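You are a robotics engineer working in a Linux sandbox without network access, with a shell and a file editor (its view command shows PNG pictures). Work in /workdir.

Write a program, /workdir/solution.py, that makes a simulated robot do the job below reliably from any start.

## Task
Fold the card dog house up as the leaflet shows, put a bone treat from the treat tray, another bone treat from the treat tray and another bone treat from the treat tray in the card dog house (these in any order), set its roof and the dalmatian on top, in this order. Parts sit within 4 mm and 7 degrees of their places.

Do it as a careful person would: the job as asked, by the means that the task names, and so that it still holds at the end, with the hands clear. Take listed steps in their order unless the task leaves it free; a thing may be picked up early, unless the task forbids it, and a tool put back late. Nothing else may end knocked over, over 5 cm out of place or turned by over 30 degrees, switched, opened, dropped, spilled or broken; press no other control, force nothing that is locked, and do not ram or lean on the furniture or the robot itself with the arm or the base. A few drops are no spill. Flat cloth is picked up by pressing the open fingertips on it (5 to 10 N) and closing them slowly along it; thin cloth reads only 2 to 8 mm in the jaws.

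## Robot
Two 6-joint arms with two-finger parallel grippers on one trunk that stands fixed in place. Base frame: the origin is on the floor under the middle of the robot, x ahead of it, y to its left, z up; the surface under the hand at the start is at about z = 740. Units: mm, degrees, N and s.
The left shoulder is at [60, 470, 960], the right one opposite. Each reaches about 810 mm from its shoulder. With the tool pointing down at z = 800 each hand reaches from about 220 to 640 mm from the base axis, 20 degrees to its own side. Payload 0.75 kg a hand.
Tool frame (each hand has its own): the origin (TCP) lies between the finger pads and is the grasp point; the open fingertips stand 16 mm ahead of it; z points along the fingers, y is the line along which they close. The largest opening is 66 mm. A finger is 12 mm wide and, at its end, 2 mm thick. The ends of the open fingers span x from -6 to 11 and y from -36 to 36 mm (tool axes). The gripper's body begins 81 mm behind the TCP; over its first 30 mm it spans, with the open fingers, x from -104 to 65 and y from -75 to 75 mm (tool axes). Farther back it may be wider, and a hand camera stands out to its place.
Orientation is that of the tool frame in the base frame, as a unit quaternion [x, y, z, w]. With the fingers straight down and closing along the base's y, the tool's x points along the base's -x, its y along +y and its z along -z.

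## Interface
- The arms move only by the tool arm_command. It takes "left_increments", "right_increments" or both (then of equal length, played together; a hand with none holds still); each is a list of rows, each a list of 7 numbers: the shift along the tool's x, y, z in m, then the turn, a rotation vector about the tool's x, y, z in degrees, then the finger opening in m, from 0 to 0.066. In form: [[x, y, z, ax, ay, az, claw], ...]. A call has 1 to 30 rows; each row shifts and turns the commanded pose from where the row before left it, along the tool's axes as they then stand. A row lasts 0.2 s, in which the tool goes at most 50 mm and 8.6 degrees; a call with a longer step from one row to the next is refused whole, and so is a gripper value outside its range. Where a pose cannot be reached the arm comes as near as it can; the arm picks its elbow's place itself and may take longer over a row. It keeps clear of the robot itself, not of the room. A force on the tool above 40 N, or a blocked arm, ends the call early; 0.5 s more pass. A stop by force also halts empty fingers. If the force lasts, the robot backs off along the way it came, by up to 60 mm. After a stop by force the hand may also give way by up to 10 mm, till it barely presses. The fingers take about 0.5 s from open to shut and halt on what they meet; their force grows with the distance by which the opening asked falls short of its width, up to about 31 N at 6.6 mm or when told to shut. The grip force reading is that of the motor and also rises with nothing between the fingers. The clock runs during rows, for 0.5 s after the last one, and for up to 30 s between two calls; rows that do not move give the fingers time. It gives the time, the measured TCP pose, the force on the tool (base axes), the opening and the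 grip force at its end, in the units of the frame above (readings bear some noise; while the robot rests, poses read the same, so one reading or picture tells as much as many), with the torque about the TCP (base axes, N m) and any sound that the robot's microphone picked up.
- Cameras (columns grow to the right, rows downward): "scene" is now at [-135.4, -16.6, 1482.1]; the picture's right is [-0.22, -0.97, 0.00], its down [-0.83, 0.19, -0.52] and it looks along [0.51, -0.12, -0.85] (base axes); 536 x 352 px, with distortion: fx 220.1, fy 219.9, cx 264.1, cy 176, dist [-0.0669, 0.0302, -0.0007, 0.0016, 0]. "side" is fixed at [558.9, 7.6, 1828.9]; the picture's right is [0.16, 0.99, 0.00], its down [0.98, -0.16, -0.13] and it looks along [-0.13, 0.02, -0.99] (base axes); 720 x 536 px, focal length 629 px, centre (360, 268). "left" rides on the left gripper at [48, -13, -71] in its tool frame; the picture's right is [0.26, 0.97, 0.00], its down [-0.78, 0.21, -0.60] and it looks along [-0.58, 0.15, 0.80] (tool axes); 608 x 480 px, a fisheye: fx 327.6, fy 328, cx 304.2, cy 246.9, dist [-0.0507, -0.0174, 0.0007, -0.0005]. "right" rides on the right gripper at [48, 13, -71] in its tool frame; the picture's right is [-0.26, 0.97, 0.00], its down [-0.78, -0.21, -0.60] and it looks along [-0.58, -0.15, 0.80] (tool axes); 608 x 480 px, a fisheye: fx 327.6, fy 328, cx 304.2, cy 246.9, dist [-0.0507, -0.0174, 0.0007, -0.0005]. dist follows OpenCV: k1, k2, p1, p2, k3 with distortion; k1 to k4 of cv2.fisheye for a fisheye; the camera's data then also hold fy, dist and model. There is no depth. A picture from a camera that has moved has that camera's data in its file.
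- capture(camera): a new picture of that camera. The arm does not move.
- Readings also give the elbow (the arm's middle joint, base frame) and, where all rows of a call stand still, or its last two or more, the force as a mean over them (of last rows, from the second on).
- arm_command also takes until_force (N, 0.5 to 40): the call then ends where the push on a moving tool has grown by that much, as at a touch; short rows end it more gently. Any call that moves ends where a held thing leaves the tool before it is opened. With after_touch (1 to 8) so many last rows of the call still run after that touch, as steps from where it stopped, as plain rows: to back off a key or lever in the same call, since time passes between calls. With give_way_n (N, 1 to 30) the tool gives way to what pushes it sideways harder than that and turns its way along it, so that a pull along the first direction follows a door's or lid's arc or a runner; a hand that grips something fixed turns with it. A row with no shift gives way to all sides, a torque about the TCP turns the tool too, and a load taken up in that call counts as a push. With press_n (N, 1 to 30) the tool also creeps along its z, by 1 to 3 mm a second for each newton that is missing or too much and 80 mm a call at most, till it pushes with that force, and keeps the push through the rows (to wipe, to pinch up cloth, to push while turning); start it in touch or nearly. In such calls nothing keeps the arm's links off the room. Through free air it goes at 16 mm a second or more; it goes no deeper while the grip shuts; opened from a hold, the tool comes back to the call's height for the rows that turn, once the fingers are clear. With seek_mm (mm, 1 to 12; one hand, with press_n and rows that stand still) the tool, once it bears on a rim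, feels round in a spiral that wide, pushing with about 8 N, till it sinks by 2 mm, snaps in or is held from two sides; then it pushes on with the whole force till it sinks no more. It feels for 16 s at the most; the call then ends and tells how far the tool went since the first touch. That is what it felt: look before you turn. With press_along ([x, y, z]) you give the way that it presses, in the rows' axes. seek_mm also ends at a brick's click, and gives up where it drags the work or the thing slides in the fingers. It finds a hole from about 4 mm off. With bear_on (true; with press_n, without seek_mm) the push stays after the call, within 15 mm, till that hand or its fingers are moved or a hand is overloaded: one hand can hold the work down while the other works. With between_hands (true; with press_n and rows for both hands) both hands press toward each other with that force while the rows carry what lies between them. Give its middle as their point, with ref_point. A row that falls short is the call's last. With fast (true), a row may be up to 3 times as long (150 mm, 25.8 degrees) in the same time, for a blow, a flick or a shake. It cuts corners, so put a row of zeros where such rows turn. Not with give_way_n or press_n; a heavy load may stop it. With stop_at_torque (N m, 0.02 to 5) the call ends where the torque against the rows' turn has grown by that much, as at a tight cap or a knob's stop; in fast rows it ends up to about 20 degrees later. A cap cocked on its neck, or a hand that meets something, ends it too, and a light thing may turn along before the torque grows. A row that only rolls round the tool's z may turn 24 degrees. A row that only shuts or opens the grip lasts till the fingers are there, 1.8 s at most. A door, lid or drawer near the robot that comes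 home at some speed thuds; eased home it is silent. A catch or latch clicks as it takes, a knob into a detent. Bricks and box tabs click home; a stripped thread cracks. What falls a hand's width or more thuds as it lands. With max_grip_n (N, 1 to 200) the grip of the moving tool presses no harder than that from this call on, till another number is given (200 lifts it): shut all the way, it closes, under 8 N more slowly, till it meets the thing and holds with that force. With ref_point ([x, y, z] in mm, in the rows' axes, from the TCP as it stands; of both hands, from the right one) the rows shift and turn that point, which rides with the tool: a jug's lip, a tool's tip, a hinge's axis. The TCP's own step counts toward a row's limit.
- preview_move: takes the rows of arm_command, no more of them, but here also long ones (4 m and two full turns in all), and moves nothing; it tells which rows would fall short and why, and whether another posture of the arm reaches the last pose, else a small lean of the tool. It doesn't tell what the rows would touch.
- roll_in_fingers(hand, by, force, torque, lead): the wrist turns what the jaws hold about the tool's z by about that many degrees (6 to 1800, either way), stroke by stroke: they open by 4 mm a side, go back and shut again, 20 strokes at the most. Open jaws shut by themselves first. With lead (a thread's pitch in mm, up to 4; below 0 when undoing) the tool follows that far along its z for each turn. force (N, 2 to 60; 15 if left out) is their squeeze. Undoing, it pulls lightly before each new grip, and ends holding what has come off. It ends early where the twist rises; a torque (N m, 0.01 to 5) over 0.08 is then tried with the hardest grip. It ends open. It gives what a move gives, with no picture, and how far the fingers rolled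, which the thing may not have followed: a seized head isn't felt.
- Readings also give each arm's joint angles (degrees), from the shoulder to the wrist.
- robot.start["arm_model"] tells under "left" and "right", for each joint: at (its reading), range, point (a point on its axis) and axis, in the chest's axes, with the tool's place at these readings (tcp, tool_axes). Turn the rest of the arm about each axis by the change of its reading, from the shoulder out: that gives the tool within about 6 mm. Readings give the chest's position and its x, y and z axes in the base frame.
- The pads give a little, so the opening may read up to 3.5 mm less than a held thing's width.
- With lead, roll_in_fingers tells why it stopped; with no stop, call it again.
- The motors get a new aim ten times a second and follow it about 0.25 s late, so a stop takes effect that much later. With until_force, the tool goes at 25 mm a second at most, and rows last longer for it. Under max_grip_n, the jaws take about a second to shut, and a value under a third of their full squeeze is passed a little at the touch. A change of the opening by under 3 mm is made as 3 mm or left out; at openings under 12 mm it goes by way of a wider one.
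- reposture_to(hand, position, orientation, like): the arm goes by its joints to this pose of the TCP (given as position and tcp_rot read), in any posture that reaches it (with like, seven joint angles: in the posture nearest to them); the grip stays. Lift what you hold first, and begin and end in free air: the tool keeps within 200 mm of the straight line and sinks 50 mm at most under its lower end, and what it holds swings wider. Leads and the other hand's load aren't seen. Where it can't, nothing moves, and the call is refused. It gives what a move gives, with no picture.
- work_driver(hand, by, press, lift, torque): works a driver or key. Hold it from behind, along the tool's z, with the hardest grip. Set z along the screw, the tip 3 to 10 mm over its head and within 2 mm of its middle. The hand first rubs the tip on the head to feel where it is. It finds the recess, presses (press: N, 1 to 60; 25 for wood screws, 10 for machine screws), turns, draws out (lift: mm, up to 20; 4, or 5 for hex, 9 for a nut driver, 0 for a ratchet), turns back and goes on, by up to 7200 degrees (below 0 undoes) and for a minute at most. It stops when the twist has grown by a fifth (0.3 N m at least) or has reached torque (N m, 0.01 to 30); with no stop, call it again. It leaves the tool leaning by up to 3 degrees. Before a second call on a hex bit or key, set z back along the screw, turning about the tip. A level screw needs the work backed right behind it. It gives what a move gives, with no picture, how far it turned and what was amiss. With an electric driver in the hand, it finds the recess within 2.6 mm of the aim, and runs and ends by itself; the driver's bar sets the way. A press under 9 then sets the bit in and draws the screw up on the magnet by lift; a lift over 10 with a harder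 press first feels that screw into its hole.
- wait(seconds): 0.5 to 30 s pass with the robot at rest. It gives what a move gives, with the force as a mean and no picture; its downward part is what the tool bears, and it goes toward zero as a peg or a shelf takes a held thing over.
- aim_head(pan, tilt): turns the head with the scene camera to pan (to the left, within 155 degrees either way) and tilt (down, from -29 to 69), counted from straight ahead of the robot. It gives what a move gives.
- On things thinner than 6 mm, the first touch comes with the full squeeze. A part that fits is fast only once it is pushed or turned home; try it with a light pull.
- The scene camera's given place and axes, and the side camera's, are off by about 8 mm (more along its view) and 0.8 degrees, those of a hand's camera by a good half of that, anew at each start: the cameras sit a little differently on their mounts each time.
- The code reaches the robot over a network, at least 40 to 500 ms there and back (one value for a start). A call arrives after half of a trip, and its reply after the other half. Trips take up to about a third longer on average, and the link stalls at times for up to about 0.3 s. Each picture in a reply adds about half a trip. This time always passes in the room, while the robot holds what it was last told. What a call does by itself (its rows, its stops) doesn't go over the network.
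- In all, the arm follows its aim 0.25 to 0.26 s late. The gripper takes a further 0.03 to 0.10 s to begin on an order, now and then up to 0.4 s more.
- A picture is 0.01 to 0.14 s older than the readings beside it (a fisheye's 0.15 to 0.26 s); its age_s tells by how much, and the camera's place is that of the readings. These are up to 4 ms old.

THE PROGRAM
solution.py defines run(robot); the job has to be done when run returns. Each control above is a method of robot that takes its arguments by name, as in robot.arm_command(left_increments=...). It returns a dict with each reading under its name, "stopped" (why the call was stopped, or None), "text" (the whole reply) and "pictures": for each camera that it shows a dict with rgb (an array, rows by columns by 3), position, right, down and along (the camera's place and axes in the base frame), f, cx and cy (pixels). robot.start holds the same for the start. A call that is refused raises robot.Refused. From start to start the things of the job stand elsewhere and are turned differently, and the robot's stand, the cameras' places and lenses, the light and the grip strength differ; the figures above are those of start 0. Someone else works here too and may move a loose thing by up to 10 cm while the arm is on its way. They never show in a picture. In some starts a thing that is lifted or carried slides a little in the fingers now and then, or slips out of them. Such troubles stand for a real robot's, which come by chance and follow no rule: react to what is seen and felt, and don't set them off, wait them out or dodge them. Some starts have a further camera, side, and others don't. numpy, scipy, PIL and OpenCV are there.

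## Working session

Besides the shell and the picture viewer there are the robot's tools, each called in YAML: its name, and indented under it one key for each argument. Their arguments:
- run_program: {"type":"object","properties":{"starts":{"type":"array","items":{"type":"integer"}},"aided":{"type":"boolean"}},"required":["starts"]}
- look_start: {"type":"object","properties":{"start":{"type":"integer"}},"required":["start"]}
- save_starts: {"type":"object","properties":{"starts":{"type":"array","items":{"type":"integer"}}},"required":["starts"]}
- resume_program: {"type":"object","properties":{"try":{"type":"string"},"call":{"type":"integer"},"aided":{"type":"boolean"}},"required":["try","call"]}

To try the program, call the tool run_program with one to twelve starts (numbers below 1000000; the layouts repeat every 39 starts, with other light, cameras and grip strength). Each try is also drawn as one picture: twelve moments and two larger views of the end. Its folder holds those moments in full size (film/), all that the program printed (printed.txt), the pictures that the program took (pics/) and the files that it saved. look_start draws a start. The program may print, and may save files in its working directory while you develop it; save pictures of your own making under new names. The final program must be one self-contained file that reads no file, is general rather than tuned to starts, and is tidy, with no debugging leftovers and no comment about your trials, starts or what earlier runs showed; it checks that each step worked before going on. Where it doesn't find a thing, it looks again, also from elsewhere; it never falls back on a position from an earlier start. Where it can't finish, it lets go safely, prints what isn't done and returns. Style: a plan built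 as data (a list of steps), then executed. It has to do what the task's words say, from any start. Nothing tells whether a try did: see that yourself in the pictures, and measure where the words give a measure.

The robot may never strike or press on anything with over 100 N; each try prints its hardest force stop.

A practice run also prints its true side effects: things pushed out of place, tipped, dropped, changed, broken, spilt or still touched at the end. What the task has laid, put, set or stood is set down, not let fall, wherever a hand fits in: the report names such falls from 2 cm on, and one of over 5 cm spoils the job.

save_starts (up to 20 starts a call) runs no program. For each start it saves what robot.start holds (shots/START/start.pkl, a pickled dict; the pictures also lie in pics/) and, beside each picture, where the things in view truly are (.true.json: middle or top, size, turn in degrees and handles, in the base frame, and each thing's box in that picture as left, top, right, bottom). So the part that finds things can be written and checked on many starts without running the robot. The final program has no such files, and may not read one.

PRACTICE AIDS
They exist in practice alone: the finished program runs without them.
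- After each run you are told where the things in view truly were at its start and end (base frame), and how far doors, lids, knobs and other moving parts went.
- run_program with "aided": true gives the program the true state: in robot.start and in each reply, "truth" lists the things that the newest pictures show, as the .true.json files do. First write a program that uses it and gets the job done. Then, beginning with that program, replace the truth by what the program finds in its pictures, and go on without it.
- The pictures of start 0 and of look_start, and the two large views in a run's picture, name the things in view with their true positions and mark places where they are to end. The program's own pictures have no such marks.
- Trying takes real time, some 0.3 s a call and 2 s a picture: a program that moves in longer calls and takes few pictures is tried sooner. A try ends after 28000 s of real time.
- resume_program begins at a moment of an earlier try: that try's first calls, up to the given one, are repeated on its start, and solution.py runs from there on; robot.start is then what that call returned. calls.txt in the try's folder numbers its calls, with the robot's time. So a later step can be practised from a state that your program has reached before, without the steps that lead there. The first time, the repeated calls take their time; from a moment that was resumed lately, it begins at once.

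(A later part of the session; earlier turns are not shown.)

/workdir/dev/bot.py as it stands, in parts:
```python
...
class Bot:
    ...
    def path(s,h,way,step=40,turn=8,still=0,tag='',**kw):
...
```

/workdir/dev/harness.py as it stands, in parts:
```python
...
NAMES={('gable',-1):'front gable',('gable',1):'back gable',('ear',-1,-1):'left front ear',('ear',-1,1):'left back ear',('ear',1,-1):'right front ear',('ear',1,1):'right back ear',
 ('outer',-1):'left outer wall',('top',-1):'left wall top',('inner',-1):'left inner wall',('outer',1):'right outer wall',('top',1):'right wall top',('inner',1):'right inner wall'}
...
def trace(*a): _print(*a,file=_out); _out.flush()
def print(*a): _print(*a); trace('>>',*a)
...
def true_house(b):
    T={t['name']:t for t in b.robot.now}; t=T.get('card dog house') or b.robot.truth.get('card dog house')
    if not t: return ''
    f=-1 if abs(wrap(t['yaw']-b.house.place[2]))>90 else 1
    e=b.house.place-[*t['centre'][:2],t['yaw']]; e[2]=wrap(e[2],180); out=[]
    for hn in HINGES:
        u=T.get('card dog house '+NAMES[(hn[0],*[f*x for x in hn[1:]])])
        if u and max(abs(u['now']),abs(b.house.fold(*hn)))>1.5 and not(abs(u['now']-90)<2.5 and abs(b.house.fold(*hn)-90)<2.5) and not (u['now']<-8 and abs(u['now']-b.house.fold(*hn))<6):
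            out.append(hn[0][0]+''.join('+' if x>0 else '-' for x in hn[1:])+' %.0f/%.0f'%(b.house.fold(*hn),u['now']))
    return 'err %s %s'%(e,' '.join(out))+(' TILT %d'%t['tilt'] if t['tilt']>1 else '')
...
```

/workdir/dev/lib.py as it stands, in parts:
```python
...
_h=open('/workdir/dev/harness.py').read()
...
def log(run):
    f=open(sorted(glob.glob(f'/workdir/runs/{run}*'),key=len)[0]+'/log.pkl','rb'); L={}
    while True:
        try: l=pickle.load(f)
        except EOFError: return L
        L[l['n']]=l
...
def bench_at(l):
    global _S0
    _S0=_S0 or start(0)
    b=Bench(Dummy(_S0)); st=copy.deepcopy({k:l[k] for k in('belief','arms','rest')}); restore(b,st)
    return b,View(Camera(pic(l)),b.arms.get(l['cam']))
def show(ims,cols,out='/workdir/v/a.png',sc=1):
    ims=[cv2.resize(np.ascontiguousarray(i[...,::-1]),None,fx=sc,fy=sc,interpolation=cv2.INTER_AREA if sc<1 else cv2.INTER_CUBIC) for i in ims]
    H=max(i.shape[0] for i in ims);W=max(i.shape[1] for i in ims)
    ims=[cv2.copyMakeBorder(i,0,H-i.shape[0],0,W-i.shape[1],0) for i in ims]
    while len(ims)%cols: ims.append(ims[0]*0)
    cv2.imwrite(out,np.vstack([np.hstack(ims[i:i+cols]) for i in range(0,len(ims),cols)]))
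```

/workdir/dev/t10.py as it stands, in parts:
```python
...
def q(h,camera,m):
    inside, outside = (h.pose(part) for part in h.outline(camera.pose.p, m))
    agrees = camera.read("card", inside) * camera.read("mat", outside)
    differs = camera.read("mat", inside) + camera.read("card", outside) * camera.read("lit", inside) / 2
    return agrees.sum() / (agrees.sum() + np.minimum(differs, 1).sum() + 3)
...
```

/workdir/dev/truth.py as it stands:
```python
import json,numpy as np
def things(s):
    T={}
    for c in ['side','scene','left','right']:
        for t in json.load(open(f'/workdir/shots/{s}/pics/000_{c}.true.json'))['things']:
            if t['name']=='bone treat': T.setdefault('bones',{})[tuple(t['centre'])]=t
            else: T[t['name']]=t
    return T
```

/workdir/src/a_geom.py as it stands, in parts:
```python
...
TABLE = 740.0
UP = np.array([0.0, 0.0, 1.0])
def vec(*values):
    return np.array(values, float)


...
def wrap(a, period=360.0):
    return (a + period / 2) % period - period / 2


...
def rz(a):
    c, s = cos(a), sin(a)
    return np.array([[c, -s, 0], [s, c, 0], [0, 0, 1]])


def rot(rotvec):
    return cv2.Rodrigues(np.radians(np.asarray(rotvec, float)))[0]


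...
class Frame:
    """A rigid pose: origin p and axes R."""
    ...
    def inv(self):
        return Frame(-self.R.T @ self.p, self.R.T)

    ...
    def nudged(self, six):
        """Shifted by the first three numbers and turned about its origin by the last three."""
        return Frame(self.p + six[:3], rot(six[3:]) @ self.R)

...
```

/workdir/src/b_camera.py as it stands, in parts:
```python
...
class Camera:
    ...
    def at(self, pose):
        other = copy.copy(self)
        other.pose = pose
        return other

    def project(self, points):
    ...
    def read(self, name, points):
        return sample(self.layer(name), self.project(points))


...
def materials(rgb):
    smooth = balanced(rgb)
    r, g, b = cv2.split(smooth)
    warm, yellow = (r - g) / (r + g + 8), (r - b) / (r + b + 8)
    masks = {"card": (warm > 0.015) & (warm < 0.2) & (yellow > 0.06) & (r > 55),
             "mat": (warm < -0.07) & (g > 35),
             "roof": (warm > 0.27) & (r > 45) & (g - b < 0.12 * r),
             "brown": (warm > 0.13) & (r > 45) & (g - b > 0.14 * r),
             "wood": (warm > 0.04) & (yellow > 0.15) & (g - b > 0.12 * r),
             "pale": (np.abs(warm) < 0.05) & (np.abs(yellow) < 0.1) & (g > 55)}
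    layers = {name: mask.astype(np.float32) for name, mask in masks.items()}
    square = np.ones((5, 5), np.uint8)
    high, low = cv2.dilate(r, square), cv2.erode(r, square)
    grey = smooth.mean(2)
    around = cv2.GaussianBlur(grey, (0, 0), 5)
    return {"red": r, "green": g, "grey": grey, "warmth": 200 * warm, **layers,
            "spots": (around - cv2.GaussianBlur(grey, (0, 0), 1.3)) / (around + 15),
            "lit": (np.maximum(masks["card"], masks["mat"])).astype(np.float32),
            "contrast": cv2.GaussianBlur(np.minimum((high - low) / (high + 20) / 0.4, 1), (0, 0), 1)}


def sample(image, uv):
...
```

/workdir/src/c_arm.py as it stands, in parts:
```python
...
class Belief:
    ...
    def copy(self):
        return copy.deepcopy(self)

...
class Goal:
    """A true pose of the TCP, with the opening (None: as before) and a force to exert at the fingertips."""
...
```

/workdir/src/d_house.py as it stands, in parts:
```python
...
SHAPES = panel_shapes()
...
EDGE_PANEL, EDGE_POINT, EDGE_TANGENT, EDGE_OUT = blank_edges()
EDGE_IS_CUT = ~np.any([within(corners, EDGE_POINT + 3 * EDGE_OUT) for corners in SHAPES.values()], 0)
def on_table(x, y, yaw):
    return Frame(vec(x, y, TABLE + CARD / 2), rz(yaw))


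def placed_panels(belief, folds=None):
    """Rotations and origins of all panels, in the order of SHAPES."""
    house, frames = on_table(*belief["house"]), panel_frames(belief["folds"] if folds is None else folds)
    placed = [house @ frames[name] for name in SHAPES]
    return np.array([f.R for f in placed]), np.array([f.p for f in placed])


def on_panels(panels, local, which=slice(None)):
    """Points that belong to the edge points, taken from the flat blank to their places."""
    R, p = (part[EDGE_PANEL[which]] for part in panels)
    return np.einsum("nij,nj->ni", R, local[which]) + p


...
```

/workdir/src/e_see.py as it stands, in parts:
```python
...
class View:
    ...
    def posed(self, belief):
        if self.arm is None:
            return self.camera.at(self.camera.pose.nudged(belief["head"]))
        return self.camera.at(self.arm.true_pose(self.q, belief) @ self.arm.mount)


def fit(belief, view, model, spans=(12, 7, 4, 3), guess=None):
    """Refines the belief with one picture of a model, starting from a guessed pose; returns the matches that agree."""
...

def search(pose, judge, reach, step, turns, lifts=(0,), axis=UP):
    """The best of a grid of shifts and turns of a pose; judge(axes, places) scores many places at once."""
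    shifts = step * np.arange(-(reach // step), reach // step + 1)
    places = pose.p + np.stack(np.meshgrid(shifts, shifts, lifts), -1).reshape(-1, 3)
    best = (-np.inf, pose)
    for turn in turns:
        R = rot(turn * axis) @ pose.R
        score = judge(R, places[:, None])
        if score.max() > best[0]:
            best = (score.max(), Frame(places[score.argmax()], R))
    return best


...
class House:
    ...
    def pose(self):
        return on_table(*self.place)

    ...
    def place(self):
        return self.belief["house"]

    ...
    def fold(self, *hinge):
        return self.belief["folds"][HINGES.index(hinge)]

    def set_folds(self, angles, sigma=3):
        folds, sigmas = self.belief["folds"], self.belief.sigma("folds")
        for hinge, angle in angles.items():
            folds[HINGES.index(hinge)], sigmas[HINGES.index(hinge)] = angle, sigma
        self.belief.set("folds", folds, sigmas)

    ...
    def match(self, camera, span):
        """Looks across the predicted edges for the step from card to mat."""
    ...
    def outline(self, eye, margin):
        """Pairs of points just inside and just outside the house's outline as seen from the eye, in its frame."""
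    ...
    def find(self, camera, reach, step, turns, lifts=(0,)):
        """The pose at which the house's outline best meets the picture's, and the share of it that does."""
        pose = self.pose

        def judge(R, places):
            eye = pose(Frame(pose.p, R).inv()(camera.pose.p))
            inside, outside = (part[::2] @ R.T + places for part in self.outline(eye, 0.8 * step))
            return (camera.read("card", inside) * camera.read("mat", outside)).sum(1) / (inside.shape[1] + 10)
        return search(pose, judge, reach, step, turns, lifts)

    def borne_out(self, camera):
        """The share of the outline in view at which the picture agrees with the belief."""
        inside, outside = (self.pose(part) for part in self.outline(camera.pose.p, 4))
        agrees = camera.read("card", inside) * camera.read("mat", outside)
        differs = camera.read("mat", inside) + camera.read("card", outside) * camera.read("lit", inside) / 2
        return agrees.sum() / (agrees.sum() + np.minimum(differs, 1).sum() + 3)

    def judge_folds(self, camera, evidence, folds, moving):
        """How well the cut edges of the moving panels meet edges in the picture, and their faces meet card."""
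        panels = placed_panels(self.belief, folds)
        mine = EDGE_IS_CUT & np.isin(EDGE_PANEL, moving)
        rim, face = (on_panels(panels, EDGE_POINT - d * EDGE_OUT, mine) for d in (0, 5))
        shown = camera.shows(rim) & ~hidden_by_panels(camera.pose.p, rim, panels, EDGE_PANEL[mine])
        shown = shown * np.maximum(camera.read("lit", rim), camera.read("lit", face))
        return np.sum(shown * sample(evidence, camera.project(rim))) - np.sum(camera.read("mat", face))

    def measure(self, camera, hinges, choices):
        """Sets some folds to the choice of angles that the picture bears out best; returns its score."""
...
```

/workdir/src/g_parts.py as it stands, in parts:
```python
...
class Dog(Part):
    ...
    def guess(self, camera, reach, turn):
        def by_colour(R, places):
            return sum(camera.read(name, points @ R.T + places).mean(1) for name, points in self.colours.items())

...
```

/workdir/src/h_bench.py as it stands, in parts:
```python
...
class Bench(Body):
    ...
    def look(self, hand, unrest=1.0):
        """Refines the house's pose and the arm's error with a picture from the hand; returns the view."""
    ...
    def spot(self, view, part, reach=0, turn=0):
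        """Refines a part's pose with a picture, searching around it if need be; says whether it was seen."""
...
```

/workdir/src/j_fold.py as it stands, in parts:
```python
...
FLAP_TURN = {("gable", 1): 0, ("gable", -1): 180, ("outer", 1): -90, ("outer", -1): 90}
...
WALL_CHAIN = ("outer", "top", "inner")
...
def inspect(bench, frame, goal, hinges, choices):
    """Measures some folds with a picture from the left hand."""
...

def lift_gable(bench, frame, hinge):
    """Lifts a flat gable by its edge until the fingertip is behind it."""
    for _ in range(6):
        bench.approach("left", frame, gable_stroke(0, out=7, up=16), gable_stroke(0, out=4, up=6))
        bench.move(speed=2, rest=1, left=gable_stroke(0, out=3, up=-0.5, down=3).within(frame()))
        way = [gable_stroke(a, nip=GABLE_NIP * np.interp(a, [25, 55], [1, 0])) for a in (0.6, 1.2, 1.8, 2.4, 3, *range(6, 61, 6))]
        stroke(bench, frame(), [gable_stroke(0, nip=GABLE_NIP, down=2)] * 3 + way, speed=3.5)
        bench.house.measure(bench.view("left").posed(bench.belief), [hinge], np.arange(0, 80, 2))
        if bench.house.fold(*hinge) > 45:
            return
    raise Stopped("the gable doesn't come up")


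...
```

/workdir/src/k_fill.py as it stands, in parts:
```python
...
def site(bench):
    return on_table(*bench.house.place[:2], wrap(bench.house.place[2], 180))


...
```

```bash
cd /workdir; p() { sed -n "/MARK s$2 /,/STEP $2 /p" runs/039_start$1/trace.txt | cut -c1-150; }; p 45 10; p 45 12 | grep -E "spot l|lowered" | sed -n '5,9p'; p 46 11 | grep -v "r roof"; p 48 11 | grep -v "r roof"; p 47 3;  p 47 12 | grep -E "spot l|lowered" | sed -n '5,9p'
```

```text
MARK s10 389
  #391 inside 2.04 [32.  4.  5.] [[1.0, 4.0, 9.0], [-29.0, -0.0, 9.0], [-64.0, 333.0, 12.0]]
 #393 survey [384.8 -28.8 181.7] q0.93 room 215 edge 214 err [-2.2 -5.8  1.7] 
>> Trying to put the third treat in: no treat is to be seen
 #402 survey [385.4 -29.1 182.1] q0.92 room 214 edge 214 err [-1.6 -6.1  2.1] 
  #404 inside 2.03 [32.  4.  5.] [[1.0, 5.0, 9.0], [-29.0, 1.0, 9.0], [-5.0, 315.0, 12.0]]
 #406 survey [386.6 -28.7 181.6] q0.91 room 214 edge 214 err [-0.4 -5.7  1.6] 
  #415 took left 12.9
  #428 inside 3.02 [32.  4.  5.] [[-0.0, 5.0, 9.0], [-30.0, 1.0, 9.0], [36.0, 1.0, 9.0]]
STEP 10 put the third treat in True calls 428 clock None real 59
  #493 spot l roof True q0.78 rel [ -0.7  -3.3 104.6] [ -0.2   1.  180. ] true [  0.  -1. 105.] yaw -180 tilt 0
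  #493 spot l dog True q0.74 rel [ -0.5  -2.8 156.6] [-1.1 -0.1  0.1] true [  1.   0. 156.] yaw 0 tilt 1
  #493 lowered (0, 0) True [ 0.3 -0.   0.5] lag [-0.   1.4  2.8]
  #496 spot l roof True q0.77 rel [ -0.5  -3.4 104.6] [ -0.3   1.  179.9] true [  0.  -1. 105.] yaw -180 tilt 0
  #496 spot l dog True q0.95 rel [ -4.3  -4.4 156.7] [ 0.1 -4.9  1. ] true [ -3.  -1. 156.] yaw 0 tilt 5
MARK s11 427
  #442 took right 2.5
  #449 spot l roof True q0.83 rel [ -0.    2.2 165.7] [  0.8   0.4 179.8] true [ -2.1   3.  166. ] yaw 0 tilt 0
  #452 spot l roof True q0.85 rel [ -2.5  -2.2 130.6] [  -0.7   -0.3 -179.8] true [ -4.   -2.1 131. ] yaw 0 tilt 0
  #461 look l q0.73 err [4.3 0.  0. ] 
  #461 spot l roof True q0.85 rel [  4.   -2.6 105. ] [  -0.3   -0.4 -179.5] true [  0.   0. 105.] yaw 0 tilt 0
  #475 took right 2.5
  #482 spot l roof True q0.84 rel [  0.2   1.9 156.1] [  -0.1   -0.3 -179.9] true [ -3.1   4.9 154. ] yaw 0 tilt 0
  #485 spot l roof True q0.85 rel [  0.8   0.6 127.8] [  -0.2   -0.4 -180. ] true [ -2.1   3.  126. ] yaw 0 tilt 0
  #494 spot l roof True q0.85 rel [  3.6  -3.1 109.4] [  -1.    -1.1 -179. ] true [  1.   0. 105.] yaw 0 tilt 0
  #509 took right 2.5
  #516 spot l roof True q0.83 rel [ -1.1  -0.8 167.3] [ -0.6   0.7 179.7] true [ -5.    0.9 166. ] yaw -1 tilt 1
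  #519 spot l roof True q0.85 rel [ -0.9   0.8 129.3] [  0.7   0.8 180. ] true [ -4.    1.9 128. ] yaw -1 tilt 0
  #528 spot l roof True q0.85 rel [  2.1  -0.6 106.8] [  -0.5   -0.7 -179.1] true [ -0.   1. 105.] yaw 0 tilt 0
STEP 11 set the roof on True calls 528 clock None real 127
MARK s11 400
  #413 took right 2.4
  #420 spot l roof True q0.83 rel [  1.7  -1.6 173.3] [  -1.    -1.6 -179.8] true [ -1.  -0. 172.] yaw 1 tilt 1
  #423 spot l roof True q0.85 rel [ -0.7  -0.5 123.6] [  -0.5   -0.  -179.9] true [ -2.   1. 123.] yaw 1 tilt 0
  #432 spot l roof True q0.85 rel [  0.9  -2.8 107.3] [  0.6   1.  179.9] true [  0.  -1. 105.] yaw 0 tilt 0
  #446 took right 2.4
  #453 spot l roof True q0.84 rel [  1.    0.6 164.2] [ -0.5   1.1 179.8] true [ -0.1   3.  163. ] yaw 0 tilt 0
  #456 spot l roof True q0.85 rel [ -1.3   0.4 129.8] [  0.7   0.1 179.7] true [ -2.   2. 129.] yaw 0 tilt 1
  #465 spot l roof True q0.85 rel [  0.5  -2.7 107.2] [  -0.3   -0.9 -179.9] true [  0.   0. 105.] yaw 1 tilt 0
  #478 took right 2.4
  #485 spot l roof True q0.83 rel [  2.1  -1.1 167.9] [  -0.1   -1.5 -179.9] true [ -0.   1. 166.] yaw 1 tilt 0
  #488 spot l roof True q0.85 rel [ -1.4  -0.2 127.9] [  -0.4   -0.3 -180. ] true [ -2.   2. 126.] yaw 1 tilt 1
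  #497 spot l roof True q0.85 rel [  0.7  -1.4 106.8] [  0.1   0.9 179.9] true [ -0.   1. 105.] yaw 0 tilt 0
STEP 11 set the roof on True calls 497 clock None real 122
MARK s3 113
 #115 survey [ 431.6  -30.8 -170.7] q0.79 room 202 edge 230 err [10.6  3.2  0.3] 
  way ('right', 1, -1, 0) [ 431.6  -30.8 -170.7] [ 431.6  -30.8 -270. ]
 #125 survey [433.7 -31.   90.9] q0.83 room 194 edge 230 err [9.7 3.  0.9] 
  #146 measure ('ear', 1, -1) 0.7 [88.] err [ 9.2  2.6 -0.1] 
  #146 measure ('ear', 1, -1) 0.7 [66.] err [9.9 3.1 0.4] e+- 66/89
  #166 measure ('ear', 1, -1) 1.0 [66.] err [8.5 3.3 0.3] e+- 66/89
  #166 measure ('ear', 1, -1) 0.4 [66.] err [10.1  2.9  0.7] e+- 66/89
  #188 measure ('ear', 1, -1) 0.4 [60.] err [ 7.9 -1.3  1. ] e+- 60/94
  #188 measure ('ear', 1, -1) 0.4 [66.] err [9.9 3.8 0.9] e+- 66/94
  #207 measure ('ear', 1, -1) 0.2 [96.] err [8.4 3.7 0.4] g- 87/90 e+- 96/94
  #207 measure ('ear', 1, -1) 0.3 [94.] err [9.9 2.8 0.8] e+- 94/94
  #227 measure ('ear', 1, 1) -0.2 [82.] err [ 6.5  4.4 -0.1] e+- 91/94 e++ 82/81
  #227 measure ('ear', 1, 1) 1.8 [82.] err [8.6 4.5 0.1] e+- 91/94 e++ 82/81
STEP 3 fold the ears of one side in True calls 227 clock None real 262
  #554 spot l roof True q0.79 rel [ -0.9  -1.7 103.9] [ -0.5   1.1 179.5] true [ -1.  -1. 105.] yaw 0 tilt 0
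  #554 spot l dog True q0.74 rel [ -0.8  -0.8 156.1] [-0.9 -0.  -0.2] true [  0.  -1. 156.] yaw 0 tilt 1
  #554 lowered (0, 0) True [0.4 0.2 0.6] lag [0.1 0.6 3.5]
  #557 spot l roof True q0.80 rel [ -0.8  -1.4 104.1] [ -0.6   1.1 179.5] true [  0.  -1. 105.] yaw 0 tilt 0
  #557 spot l dog True q1.00 rel [ -4.8  -1.2 155.9] [-0.2 -5.   0.5] true [ -3.   -1.1 156. ] yaw 0 tilt 5
```

```bash
cd /workdir/dev && cat > t11.py <<'E'
from lib import *
ims=[]
for run,n in (('039_start46',485),('039_start46',494),('039_start48',465)):
    L=log(run); b,v=bench_at(L[n]); b.view=lambda h:v
    b.look('left',0.5); b.spot(v,b.roof); cam=v.posed(b.belief)
    im=cv2.resize(np.clip(cam.rgb*1.5,0,255).astype(np.uint8),None,fx=3,fy=3,interpolation=cv2.INTER_CUBIC)
    pts,seen,nn=b.house.match(cam,3)
    for u in cam.project(pts()): cv2.circle(im,tuple(((u+.5)*3).astype(int)),1,(255,255,0),-1)
    for u in seen: cv2.circle(im,tuple(((u+.5)*3).astype(int)),1,(0,255,255),-1)
    for u in cam.project(b.roof.pose(b.roof.rim)): cv2.circle(im,tuple(((u+.5)*3).astype(int)),1,(0,0,255),-1)
    c=(cam.project(b.house.pose([0,0,60]))*3).astype(int); y0=max(c[1]-300,0); ims.append(im[y0:y0+600,c[0]-330:c[0]+330])
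show(ims,2,sc=1)
E
python3 t11.py
```

```text
(no output)
```

View /workdir/v/a.png

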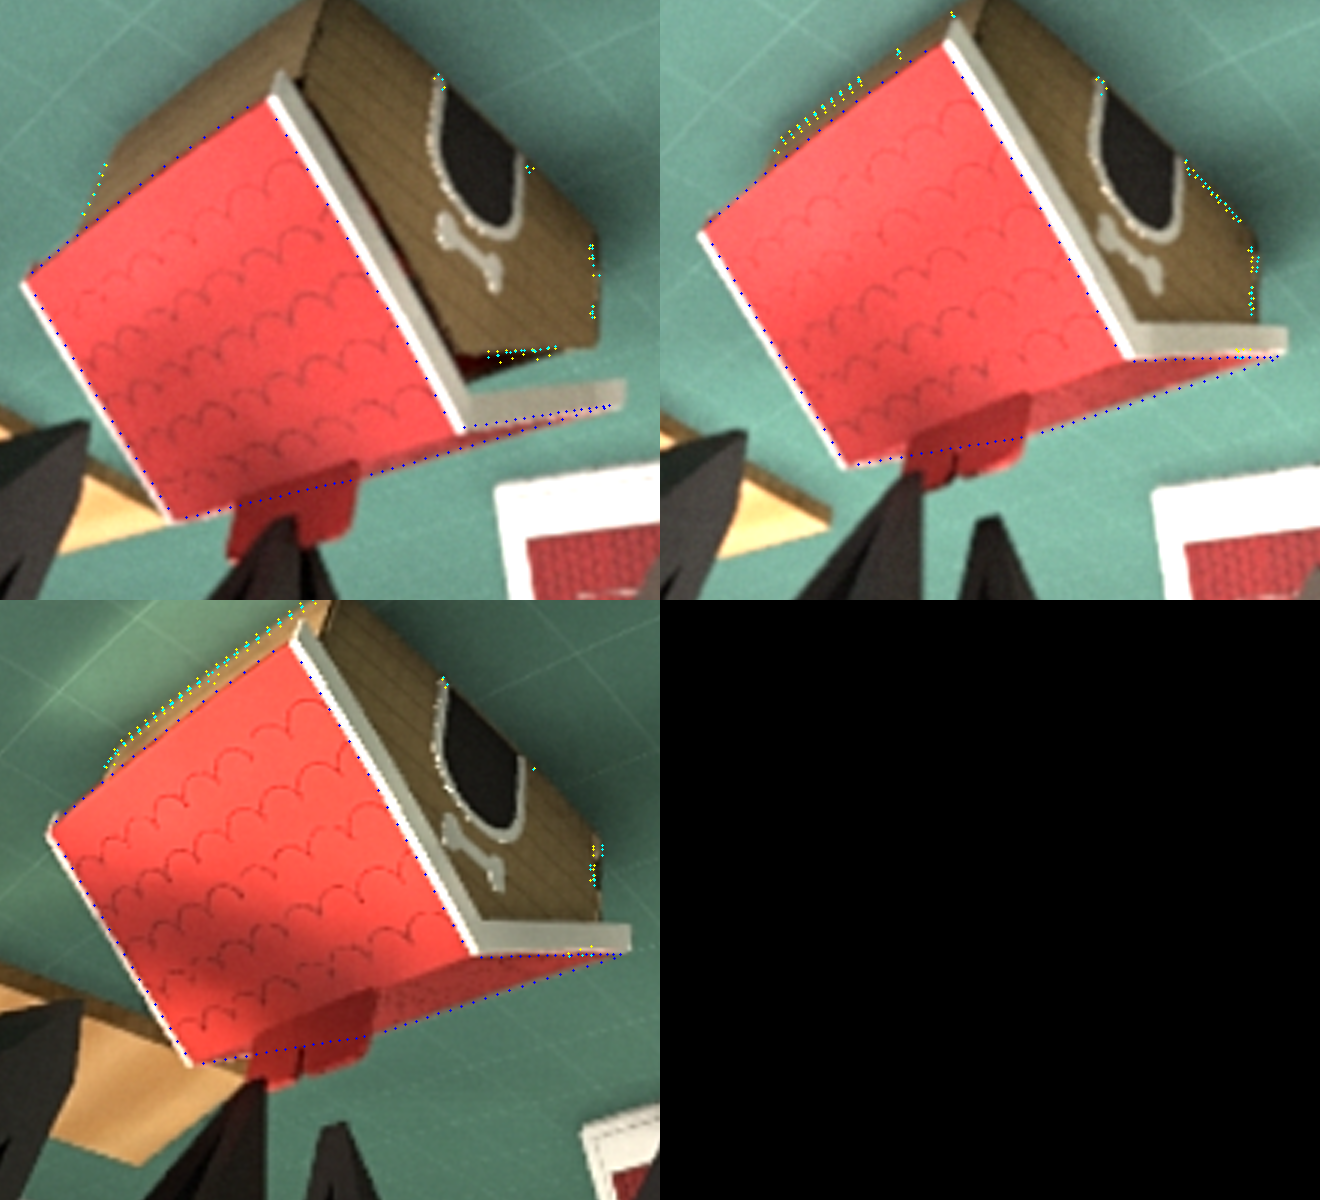

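```bash
cd /workdir && cat > dev/t12.py <<'E'
from lib import *
E=[];Q=[]
for s in (41,43,44,45,46,47,48):
    L=log('039_start%d'%s)
    for n,l in L.items():
        if l['tag'][-2:]!=['put_roof','look']: continue
        T={t['name']:t for t in l['truth']}
        if 'red dog house roof' not in T or 'card dog house' not in T: continue
        b,v=bench_at(l); b.view=lambda h:v
        b.look('left',0.5); b.spot(v,b.roof); cam=v.posed(b.belief)
        h=T['card dog house']; tr=on_table(*h['centre'][:2],wrap(h['yaw'],180)).inv()(vec(*T['red dog house roof']['centre'])+21*UP)
        E.append(np.r_[site(b).inv()(b.roof.pose.p)-tr,len(b.house.match(cam,3)[1]),tr[2]<110])
E=np.array(E)
for k in (0,1): e=E[E[:,4]==k]; print(k,len(e),'mean',e.mean(0),'sd',e.std(0),'max',np.abs(e).max(0))
E
cd dev; python3 t12.py; cd ..; cat > dev/ed.py <<'E'
def sub(f,a,b,n=1):
    f='/workdir/'+f; s=open(f).read(); assert a in s,(f,a); open(f,'w').write(s.replace(a,b,n))
E
cd dev; python3 - <<'E'
from ed import sub
sub('src/b_camera.py','''"card": (warm > 0.015) & (warm < 0.2) & (yellow > 0.06) & (r > 55),''','''"card": (warm < 0.22) & ((warm > 0.015) & (yellow > 0.06) & (r > 55) | (warm > 0.05) & (yellow > 0.16) & (r > 30)),''')
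sub('src/b_camera.py','''"mat": (warm < -0.07) & (g > 35),''','''"mat": (warm < -0.07) & (g > 30),''')
sub('src/e_see.py','''self.outline(camera.pose.p, 4))''','''self.outline(camera.pose.p, 4 if camera.fisheye else 7))''')
sub('src/e_see.py','''def search(pose, judge, reach, step, turns, lifts=(0,), axis=UP):
    """The best of a grid of shifts and turns of a pose; judge(axes, places) scores many places at once."""
    shifts = step * np.arange(-(reach // step), reach // step + 1)
    places = pose.p + np.stack(np.meshgrid(shifts, shifts, lifts), -1).reshape(-1, 3)
    best = (-np.inf, pose)
    for turn in turns:
        R = rot(turn * axis) @ pose.R''','''def search(pose, judge, reach, step, turns, lifts=(0,), plane=np.eye(3)):
    """The best of a grid of shifts and turns of a pose in a plane; judge(axes, places) scores many places at once."""
    shifts = step * np.arange(-(reach // step), reach // step + 1)
    places = pose.p + np.stack(np.meshgrid(shifts, shifts, lifts), -1).reshape(-1, 3) @ plane.T
    best = (-np.inf, pose)
    for turn in turns:
        R = rot(turn * plane[:, 2]) @ pose.R''')
sub('src/g_parts.py','''        pose = self.pose
        if reach > 10:
            pose = search(pose, by_colour, reach, 4, np.arange(-turn, turn + 1, 8))[1]
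        axis = pose.R[:, 1] if self.arm else UP
        return search(pose, by_spots, 10, 1, np.arange(-min(turn, 15), min(turn, 15) + 1, 3), (0,), axis)[1]''','''        pose, plane = self.pose, self.pose.R[:, [2, 0, 1]] if edgewise else np.eye(3)
        if reach > 16:
            pose = search(pose, by_colour, reach, 4, np.arange(-turn, turn + 1, 8), plane=plane)[1]
        return search(pose, by_spots, min(reach, 16), 1, np.arange(-min(turn, 24), min(turn, 24) + 1, 3), plane=plane)[1]''')
sub('src/g_parts.py','''        def by_colour(R, places):''','''        edgewise = self.pose.p[2] > TABLE + 120 or self.arm

        def by_colour(R, places):''')
E
python3 t12.py
```

```text
0 22 mean [ -1.5   1.3   0.6 106.    0. ] sd [ 1.   0.9  1.  50.3  0. ] max [  3.5   2.8   2.  181.    0. ]
1 11 mean [-0.9  1.5  0.7 92.8  1. ] sd [ 1.4  1.1  1.8 29.3  0. ] max [  4.    3.2   4.4 136.    1. ]
0 22 mean [ -1.6   1.3   0.6 116.4   0. ] sd [ 1.   0.9  1.  55.   0. ] max [  3.6   2.8   2.  192.    0. ]
1 11 mean [ -1.    1.4   0.7 106.8   1. ] sd [ 1.5  1.   1.8 30.9  0. ] max [  4.4   3.2   4.4 137.    1. ]
```

```bash
cd /workdir/dev && cat > t13.py <<'E'
from lib import *
np.set_printoptions(precision=2)
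acc=collections.defaultdict(list)
for s in (41,43,44,45,46,47,48):
    L=log('039_start%d'%s)
    for n,l in L.items():
        if l['tag'][-2:]!=['put_roof','look']: continue
        T={t['name']:t for t in l['truth']}
        if 'red dog house roof' not in T or 'card dog house' not in T: continue
        h=T['card dog house']; tr=on_table(*h['centre'][:2],wrap(h['yaw'],180)).inv()(vec(*T['red dog house roof']['centre'])+21*UP)
        if tr[2]>110: continue
        b,v=bench_at(l); b.view=lambda h:v
        b.look('left',0.5); b.spot(v,b.roof); cam=v.posed(b.belief); S=site(b)
        ph,sh,nh=b.house.match(cam,3); pr,sr,nr=b.roof.match(cam,3)
        PH=ph(); LR=b.roof.pose.inv()(pr()); PR=(S@Frame([0,tr[1],104.7]))(LR)
        P=np.vstack([PH,PR]); seen=np.vstack([sh,sr]); nn=np.vstack([nh,nr])
        f=lambda x:np.sum((seen-cam.at(cam.pose.nudged(x)).project(P))*nn,1)
        r=f(least_squares(f,np.zeros(6),loss='cauchy').x); loc=S.inv()(P)
        for k,(p,e) in enumerate(zip(loc,r)):
            if k<len(PH): key=('H','z0' if p[2]<2.5 else 'zz', 'x%.0f'%p[0] if abs(p[0])>63 and p[2]<2.5 and abs(p[1])<54 else 'y%.0f'%p[1] if p[2]<2.5 else 'x%+.0f y%+.0f'%(np.sign(p[0]),np.sign(p[1])))
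            else: q=LR[k-len(PH)]; key=('R','x%+.0f'%np.sign(q[0]),'y%+.0f'%np.sign(q[1]) if abs(q[1])>60 else 'eave')
            acc[key].append(e)
for k in sorted(acc):
    if len(acc[k])>15: print(k,len(acc[k]),'%.2f %.2f'%(np.median(acc[k]),np.std(acc[k])))
E
python3 t13.py
```

```text
('H', 'z0', 'x-70') 118 1.26 0.58
('H', 'z0', 'x-71') 197 0.09 0.33
('H', 'z0', 'x-72') 194 -1.05 0.26
('H', 'z0', 'y56') 150 0.45 0.75
('H', 'z0', 'y57') 143 -0.78 0.49
('H', 'zz', 'x+1 y+1') 255 0.40 1.12
('H', 'zz', 'x-1 y+1') 45 1.40 0.80
('H', 'zz', 'x-1 y-1') 70 1.18 0.86
('R', 'x-1', 'eave') 219 0.03 0.35
('R', 'x-1', 'y+1') 198 0.06 0.23
('R', 'x-1', 'y-1') 198 -0.11 0.27
```

```bash
cd /workdir/dev && cat > t14.py <<'E'
from lib import *
ims=[]
for run,n,hinge in (('039_start47',146,('ear',1,-1)),('039_start47',227,('ear',1,1))):
    L=log(run); b,v=bench_at(L[n]); fit(b.belief,v,b.house); cam=v.posed(b.belief)
    im=cv2.resize(np.clip(cam.rgb*1.3,0,255).astype(np.uint8),None,fx=2,fy=2,interpolation=cv2.INTER_CUBIC)
    ims.append(im[:600,250:1000].copy())
    for a,c in ((66,(255,0,0)),(89,(255,255,0))):
        b.house.set_folds({hinge:a}); P=on_panels(placed_panels(b.belief),EDGE_POINT)[(EDGE_PANEL==list(SHAPES).index(hinge))]
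        for u in cam.project(P): cv2.circle(im,tuple(((u+.5)*2).astype(int)),1,c,-1)
    ims.append(im[:600,250:1000])
show(ims,2,sc=.85)
E
python3 t14.py; cd ..; grep -h "measure ('ear" runs/039*/trace.txt | awk 'NR%2==0{print $6,$7}' | tr '\n' ' '; echo; grep -h "measure ('outer" runs/039*/trace.txt | sed 's/err \[[^]]*\]//; s/e[+-][+-] [0-9/-]*//g' | cut -c1-100
```

```text
1.4 [90.] 3.4 [80.] 1.4 [90.] 2.3 [82.] 3.3 [94.] 2.6 [84.] 1.7 [92.] 1.2 [90.] 1.8 [92.] 4.2 [82.] 2.1 [94.] 3.5 [80.] 1.2 [92.] 0.9 [84.] 1.9 [92.] 1.7 [82.] 1.3 [94.] 1.8 [84.] 0.4 [92.] 2.1 [82.] 1.3 [94.] 1.6 [84.] 2.0 [94.] 1.8 [84.] 0.7 [66.] 0.4 [66.] 0.4 [66.] 0.3 [94.] 1.8 [82.] 1.0 [90.] 1.8 [84.] 3.1 [94.] 4.8 [82.] 2.0 [92.] 4.2 [82.] 
  #241 measure ('outer', -1) -5.8 [90. 27. 18.]    o- 90/56 t- 27/9 i- 18/7
  #303 measure ('outer', 1) -4.8 [90. 27. 18.]   o+ 90/33 t+ 27/45 i+ 18/14
  #241 measure ('outer', -1) 6.7 [50. 15. 10.]     o- 50/55 t- 15/7 i- 10/6
  #301 measure ('outer', 1) -7.1 [90. 27. 18.]   o+ 90/57 t+ 27/7 i+ 18/6
  #252 measure ('outer', -1) -4.1 [90. 27. 18.]     o- 90/58 t- 27/7 i- 18/6
  #306 measure ('outer', 1) -6.1 [85. 27. 18.]  o+ 85/56 t+ 27/9 i+ 18/7
  #268 measure ('outer', -1) 11.1 [50. 15. 10.]    o- 50/56 t- 15/7 i- 10/6
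  #321 measure ('outer', 1) -6.1 [90. 27. 18.]   o+ 90/57 t+ 27/8 i+ 18/7
  #241 measure ('outer', -1) 2.2 [50. 15. 10.]     o- 50/56 t- 15/8 i- 10/7
  #302 measure ('outer', 1) -2.5 [85. 27. 18.]   o+ 85/56 t+ 27/8 i+ 18/7
  #252 measure ('outer', -1) -1.6 [85. 27. 18.]     o- 85/58 t- 27/7 i- 18/6
  #317 measure ('outer', 1) -1.6 [85. 27. 18.]  o+ 85/60 t+ 27/7 i+ 18/6
  #315 measure ('outer', -1) -4.8 [90. 27. 18.]      o- 90/58 t- 27/7 i- 18/6
  #377 measure ('outer', 1) -4.3 [90. 27. 18.]   o+ 90/57 t+ 27/7 i+ 18/6
  #241 measure ('outer', -1) 2.2 [50. 15. 10.]    o- 50/58 t- 15/7 i- 10/6
  #294 measure ('outer', 1) -2.1 [65.  0.  0.]  o+ 65/59 t+ 0/7 i+ 0/6
```

View /workdir/v/a.png

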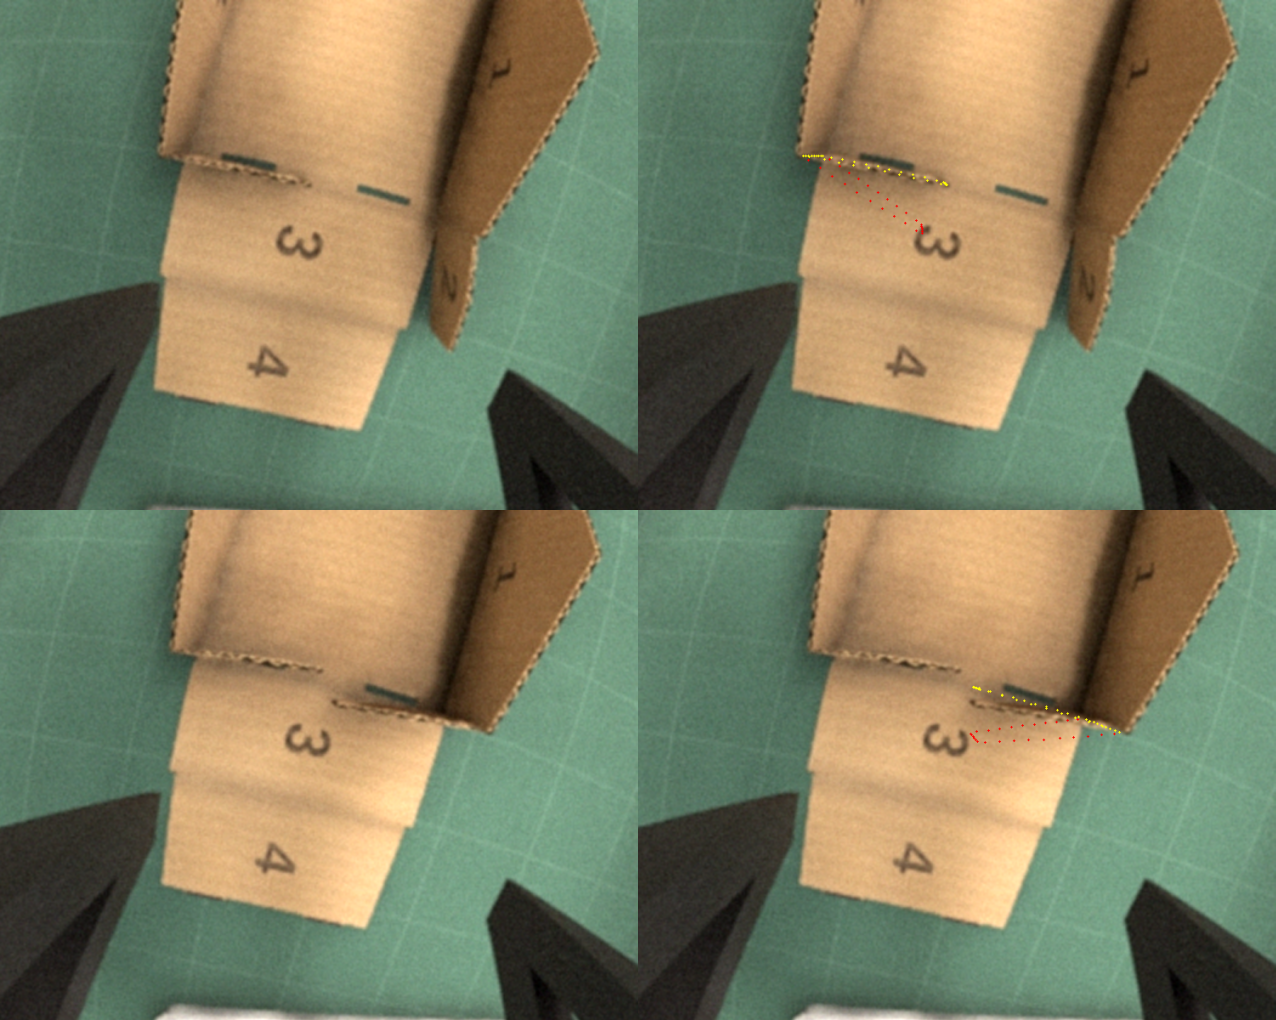

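```bash
cd /workdir/dev && cat > t15.py <<'E'
from lib import *
exec(_h[_h.index('NAMES='):_h.index('_out=')])
def truth_fold(b,l,hn):
    T={t['name']:t for t in l['truth']}; t=T.get('card dog house')
    f=-1 if abs(wrap(t['yaw']-b.house.place[2]))>90 else 1
    u=T.get('card dog house '+NAMES[(hn[0],*[f*x for x in hn[1:]])]); return u and u['now']
out=collections.defaultdict(list)
for run in sys.argv[1:]:
  for d in sorted(glob.glob('/workdir/runs/%s*'%run)):
    L=log(os.path.basename(d)); tr=open(d+'/trace.txt').read().split('\n')
    calls={int(x.split()[0][1:]):eval(x[x.index('('):x.index(')')+1]) for x in tr if ' measure (' in x}
    for n,hn in calls.items():
        l=L[n]; b,v=bench_at(l); tag=l['tag'][-1]
        if not any(t['name']=='card dog house' for t in l['truth']): continue
        t=truth_fold(b,l,hn); b.view=lambda h:v; b.travel=lambda **k:0
        if tag=='inspect': a,=inspect(b,lambda:Frame(),Goal(Frame()),[hn],np.arange(0,125,1.5) if hn[0]=='gable' else np.arange(-20,140,2))
        elif tag=='lift_gable': b.house.measure(v.posed(b.belief),[hn],np.arange(0,80,2)); a=b.house.fold(*hn)
        else:
            b.house.measure(v.posed(b.belief),[(p,hn[1]) for p in WALL_CHAIN],[(outer, 0.6 * bend, 0.4 * bend) for outer in (0, 3, 6, *range(10, 91, 5)) for bend in (0, 12, 25, 45)]); a=b.house.fold(*hn)
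        out[tag,hn[0]].append('%.0f/%s'%(a,'%.0f'%t if t is not None else '?'))
for k,v in out.items(): print(k,' '.join(v))
E
python3 - <<'E'
from ed import sub
sub('src/e_see.py','''        return np.sum(shown * sample(evidence, camera.project(rim))) - np.sum(camera.read("mat", face))''',
'''        uv = camera.project(rim)
        length = np.linalg.norm(camera.project(on_panels(panels, EDGE_POINT + EDGE_TANGENT, mine)) - uv, axis=1)
        length *= np.linalg.norm(rim - camera.pose.p, axis=1) / camera.f[0]
        return np.sum(shown * length * sample(evidence, uv)) - np.sum(camera.read("mat", face))''')
E
time python3 t15.py 039
```

```text
Traceback (most recent call last):
  File "/workdir/dev/t15.py", line 2, in <module>
    exec(_h[_h.index('NAMES='):_h.index('_out=')])
         ^^
NameError: name '_h' is not defined

real	0m0.440s
user	0m0.490s
sys	0m0.032s
```

```bash
cd /workdir/dev && sed -i "s/^exec(_h\[_h.index('NAMES=')/_h=open('harness.py').read(); exec(_h[_h.index('NAMES=')/" t15.py && time python3 t15.py 039
```

```text
('lift_gable', 'gable') 54/8 60/59 60/61 8/5 60/59 58/58 6/6 58/59 60/61 14/5 56/56 54/3 58/58 20/19 60/60 60/60 10/5 58/59 60/61 10/6 60/59 60/61 6/2 58/58 58/60
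('inspect', 'gable') 12/8 92/91 90/90 92/91 93/92 92/92 92/91 92/91 92/91 92/91 92/92 93/92 93/92 92/91 90/90 92/91 93/92
('inspect', 'ear') 90/89 80/80 92/89 82/81 96/94 84/83 92/91 90/87 92/91 82/82 94/93 80/81 92/91 94/84 92/92 94/84 94/93 86/84 92/91 82/81 96/91 86/85 96/93 88/85 90/89 90/89 94/94 94/94 82/81 92/91 86/84 94/93 82/83 94/92 82/84
('lift_wall', 'outer') 90/56 90/33 50/55 90/57 90/58 85/56 50/56 90/57 50/56 85/56 85/58 85/60 90/58 90/57 50/58 85/59
real	0m19.464s
user	0m18.918s
sys	0m0.168s
```

```bash
cd /workdir/dev && cat > t16.py <<'E'
from lib import *
ims=[]
for s in range(41,49):
    d='/workdir/runs/039_start%d'%s; L=log(os.path.basename(d)); tr=open(d+'/trace.txt').read().split('\n')
    calls={int(x.split()[0][1:]):eval(x[x.index('('):x.index(')')+1]) for x in tr if ' measure (' in x}
    for n,hn in calls.items():
        l=L[n]
        if l['tag'][-1]!='lift_gable': continue
        b,v=bench_at(l); cam=v.posed(b.belief); T=[t['now'] for t in l['truth'] if 'gable' in t['name'] and t['now']<80]
        sc=b.house.measure(cam,[hn],np.arange(0,80,2)); a=b.house.fold(*hn)
        print(s,n,a,'%.1f'%sc,T,end=' | ')
        if (a>45 and max(T)<30) or (s==42 and len(ims)<3):
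            im=cam.rgb.copy()
            for aa,c in ((a,(255,0,0)),(6,(255,255,0))):
                b.house.set_folds({hn:aa}); P=on_panels(placed_panels(b.belief),EDGE_POINT)[(EDGE_PANEL==list(SHAPES).index(hn))&EDGE_IS_CUT]
                for u in cam.project(P): cv2.circle(im,tuple(u.astype(int)),1,c,-1)
            ims.append(im)
show(ims[:4],2,sc=1)
E
python3 t16.py
```

```text
41 45 54.0 -3.3 [8.2, 0.0] | 41 62 60.0 2.8 [58.7, 0.0] | 41 99 60.0 7.5 [60.6] | 42 35 8.0 12.9 [5.2, 0.0] | 42 45 60.0 9.3 [59.0, 0.0] | 42 84 58.0 9.3 [58.5] | 43 58 6.0 -0.1 [5.6, 0.0] | 43 70 58.0 6.1 [58.9, 0.0] | 43 110 60.0 10.0 [60.6] | 44 59 14.0 -3.4 [4.6, 0.0] | 44 72 56.0 1.6 [56.1, 0.0] | 44 112 54.0 -3.7 [3.2] | 44 125 58.0 9.4 [58.0] | 45 46 20.0 12.5 [19.4, 0.0] | 45 56 60.0 9.3 [60.5, 0.0] | 45 96 60.0 9.0 [60.2] | 46 50 10.0 7.6 [5.4, 0.0] | 46 63 58.0 8.5 [58.7, 0.0] | 46 103 60.0 8.9 [61.2] | 47 47 10.0 -1.3 [6.1, 0.0] | 47 58 60.0 6.0 [59.4, 0.0] | 47 105 60.0 8.2 [60.8] | 48 47 6.0 13.6 [2.4, 0.0] | 48 58 58.0 10.4 [57.6, 0.0] | 48 98 58.0 10.1 [59.6] | 
```

View /workdir/v/a.png

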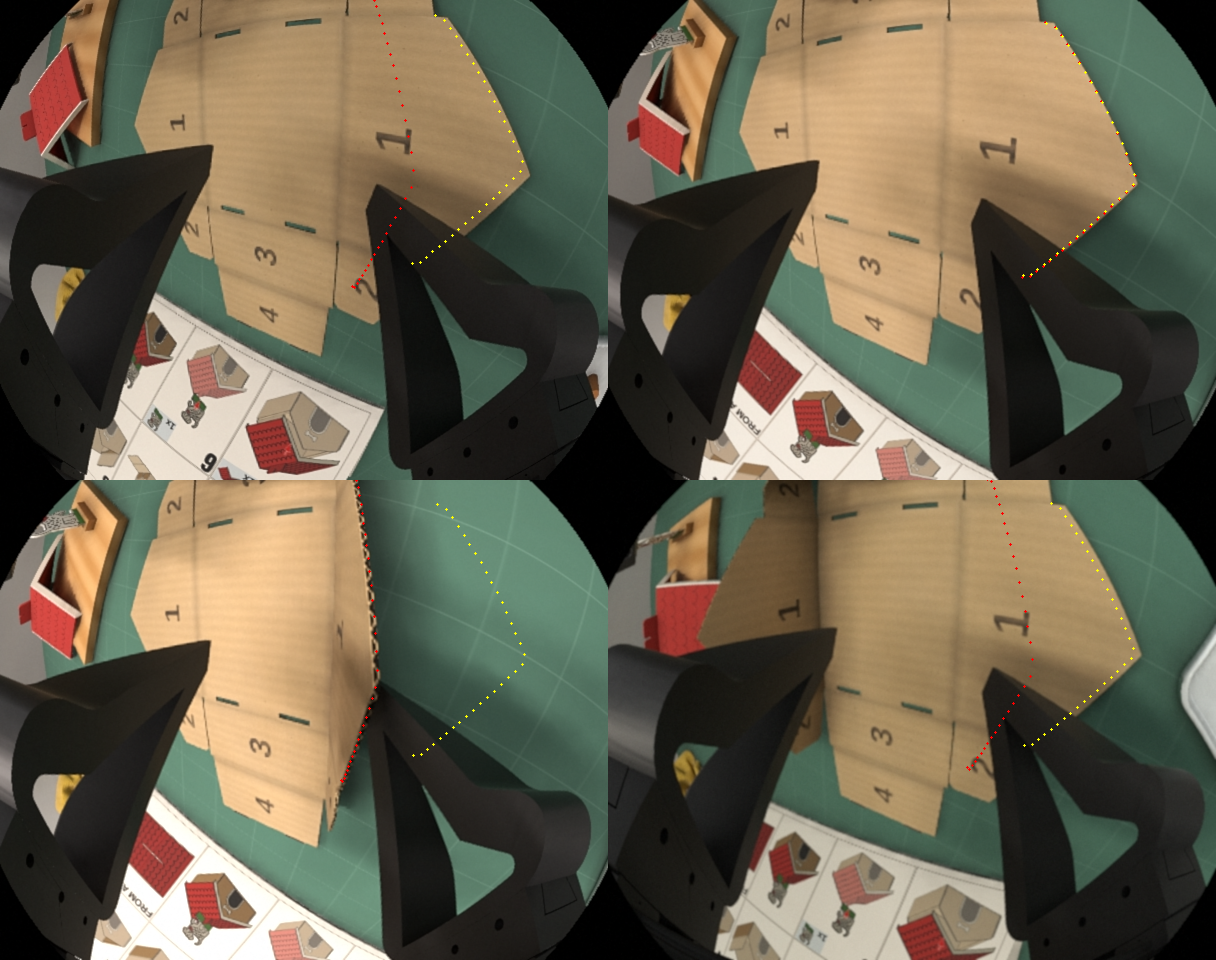

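```bash
cd /workdir/dev && cat > t16.py <<'E'
from lib import *
ims=[]
for s in range(41,49):
    d='/workdir/runs/039_start%d'%s; L=log(os.path.basename(d)); tr=open(d+'/trace.txt').read().split('\n')
    calls={int(x.split()[0][1:]):eval(x[x.index('('):x.index(')')+1]) for x in tr if ' measure (' in x}
    for n,hn in calls.items():
        l=L[n]
        if l['tag'][-1] not in('lift_gable','lift_wall'): continue
        b,v=bench_at(l); cam=v.posed(b.belief); T=[t['now'] for t in l['truth'] if hn[0] in t['name'] and t['now']<80]
        F=b.house.pose@Frame(R=rz(FLAP_TURN[hn]))
        P=F([(x,y,0) for x in range(-30,31,6) for y in range(104,135,6)]) if hn[0]=='gable' else F([(x,y,0) for x in range(-42,43,6) for y in range(130,171,8)])
        print(hn[0][0],'%.0f'%max(T),'%.0f/%.0f'%(cam.read('mat',P).sum(),cam.read('card',P).sum()),end=' | ')
        if hn[0]=='outer' and s in(41,42):
            im=cam.rgb.copy()
            for u in cam.project(P): cv2.circle(im,tuple(u.astype(int)),1,(255,255,0),-1)
            ims.append(im)
show(ims[:3],3,sc=.7)
E
python3 t16.py
```

```text
g 8 0/66 | g 59 66/0 | g 61 66/0 | o 56 72/0 | o 33 70/0 | g 5 0/66 | g 59 66/0 | g 58 66/0 | o 55 84/0 | o 57 81/0 | g 6 0/66 | g 59 66/0 | g 61 66/0 | o 58 80/0 | o 56 82/0 | g 5 0/66 | g 56 66/0 | g 3 0/66 | g 58 66/0 | o 56 72/0 | o 57 69/0 | g 19 0/65 | g 60 66/0 | g 60 66/0 | o 56 72/0 | o 56 72/0 | g 5 0/66 | g 59 66/0 | g 61 66/0 | o 58 73/0 | o 60 73/0 | g 6 0/66 | g 59 66/0 | g 61 66/0 | o 58 70/0 | o 57 72/0 | g 2 0/66 | g 58 66/0 | g 60 66/0 | o 58 72/0 | o 59 72/0 | 
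```

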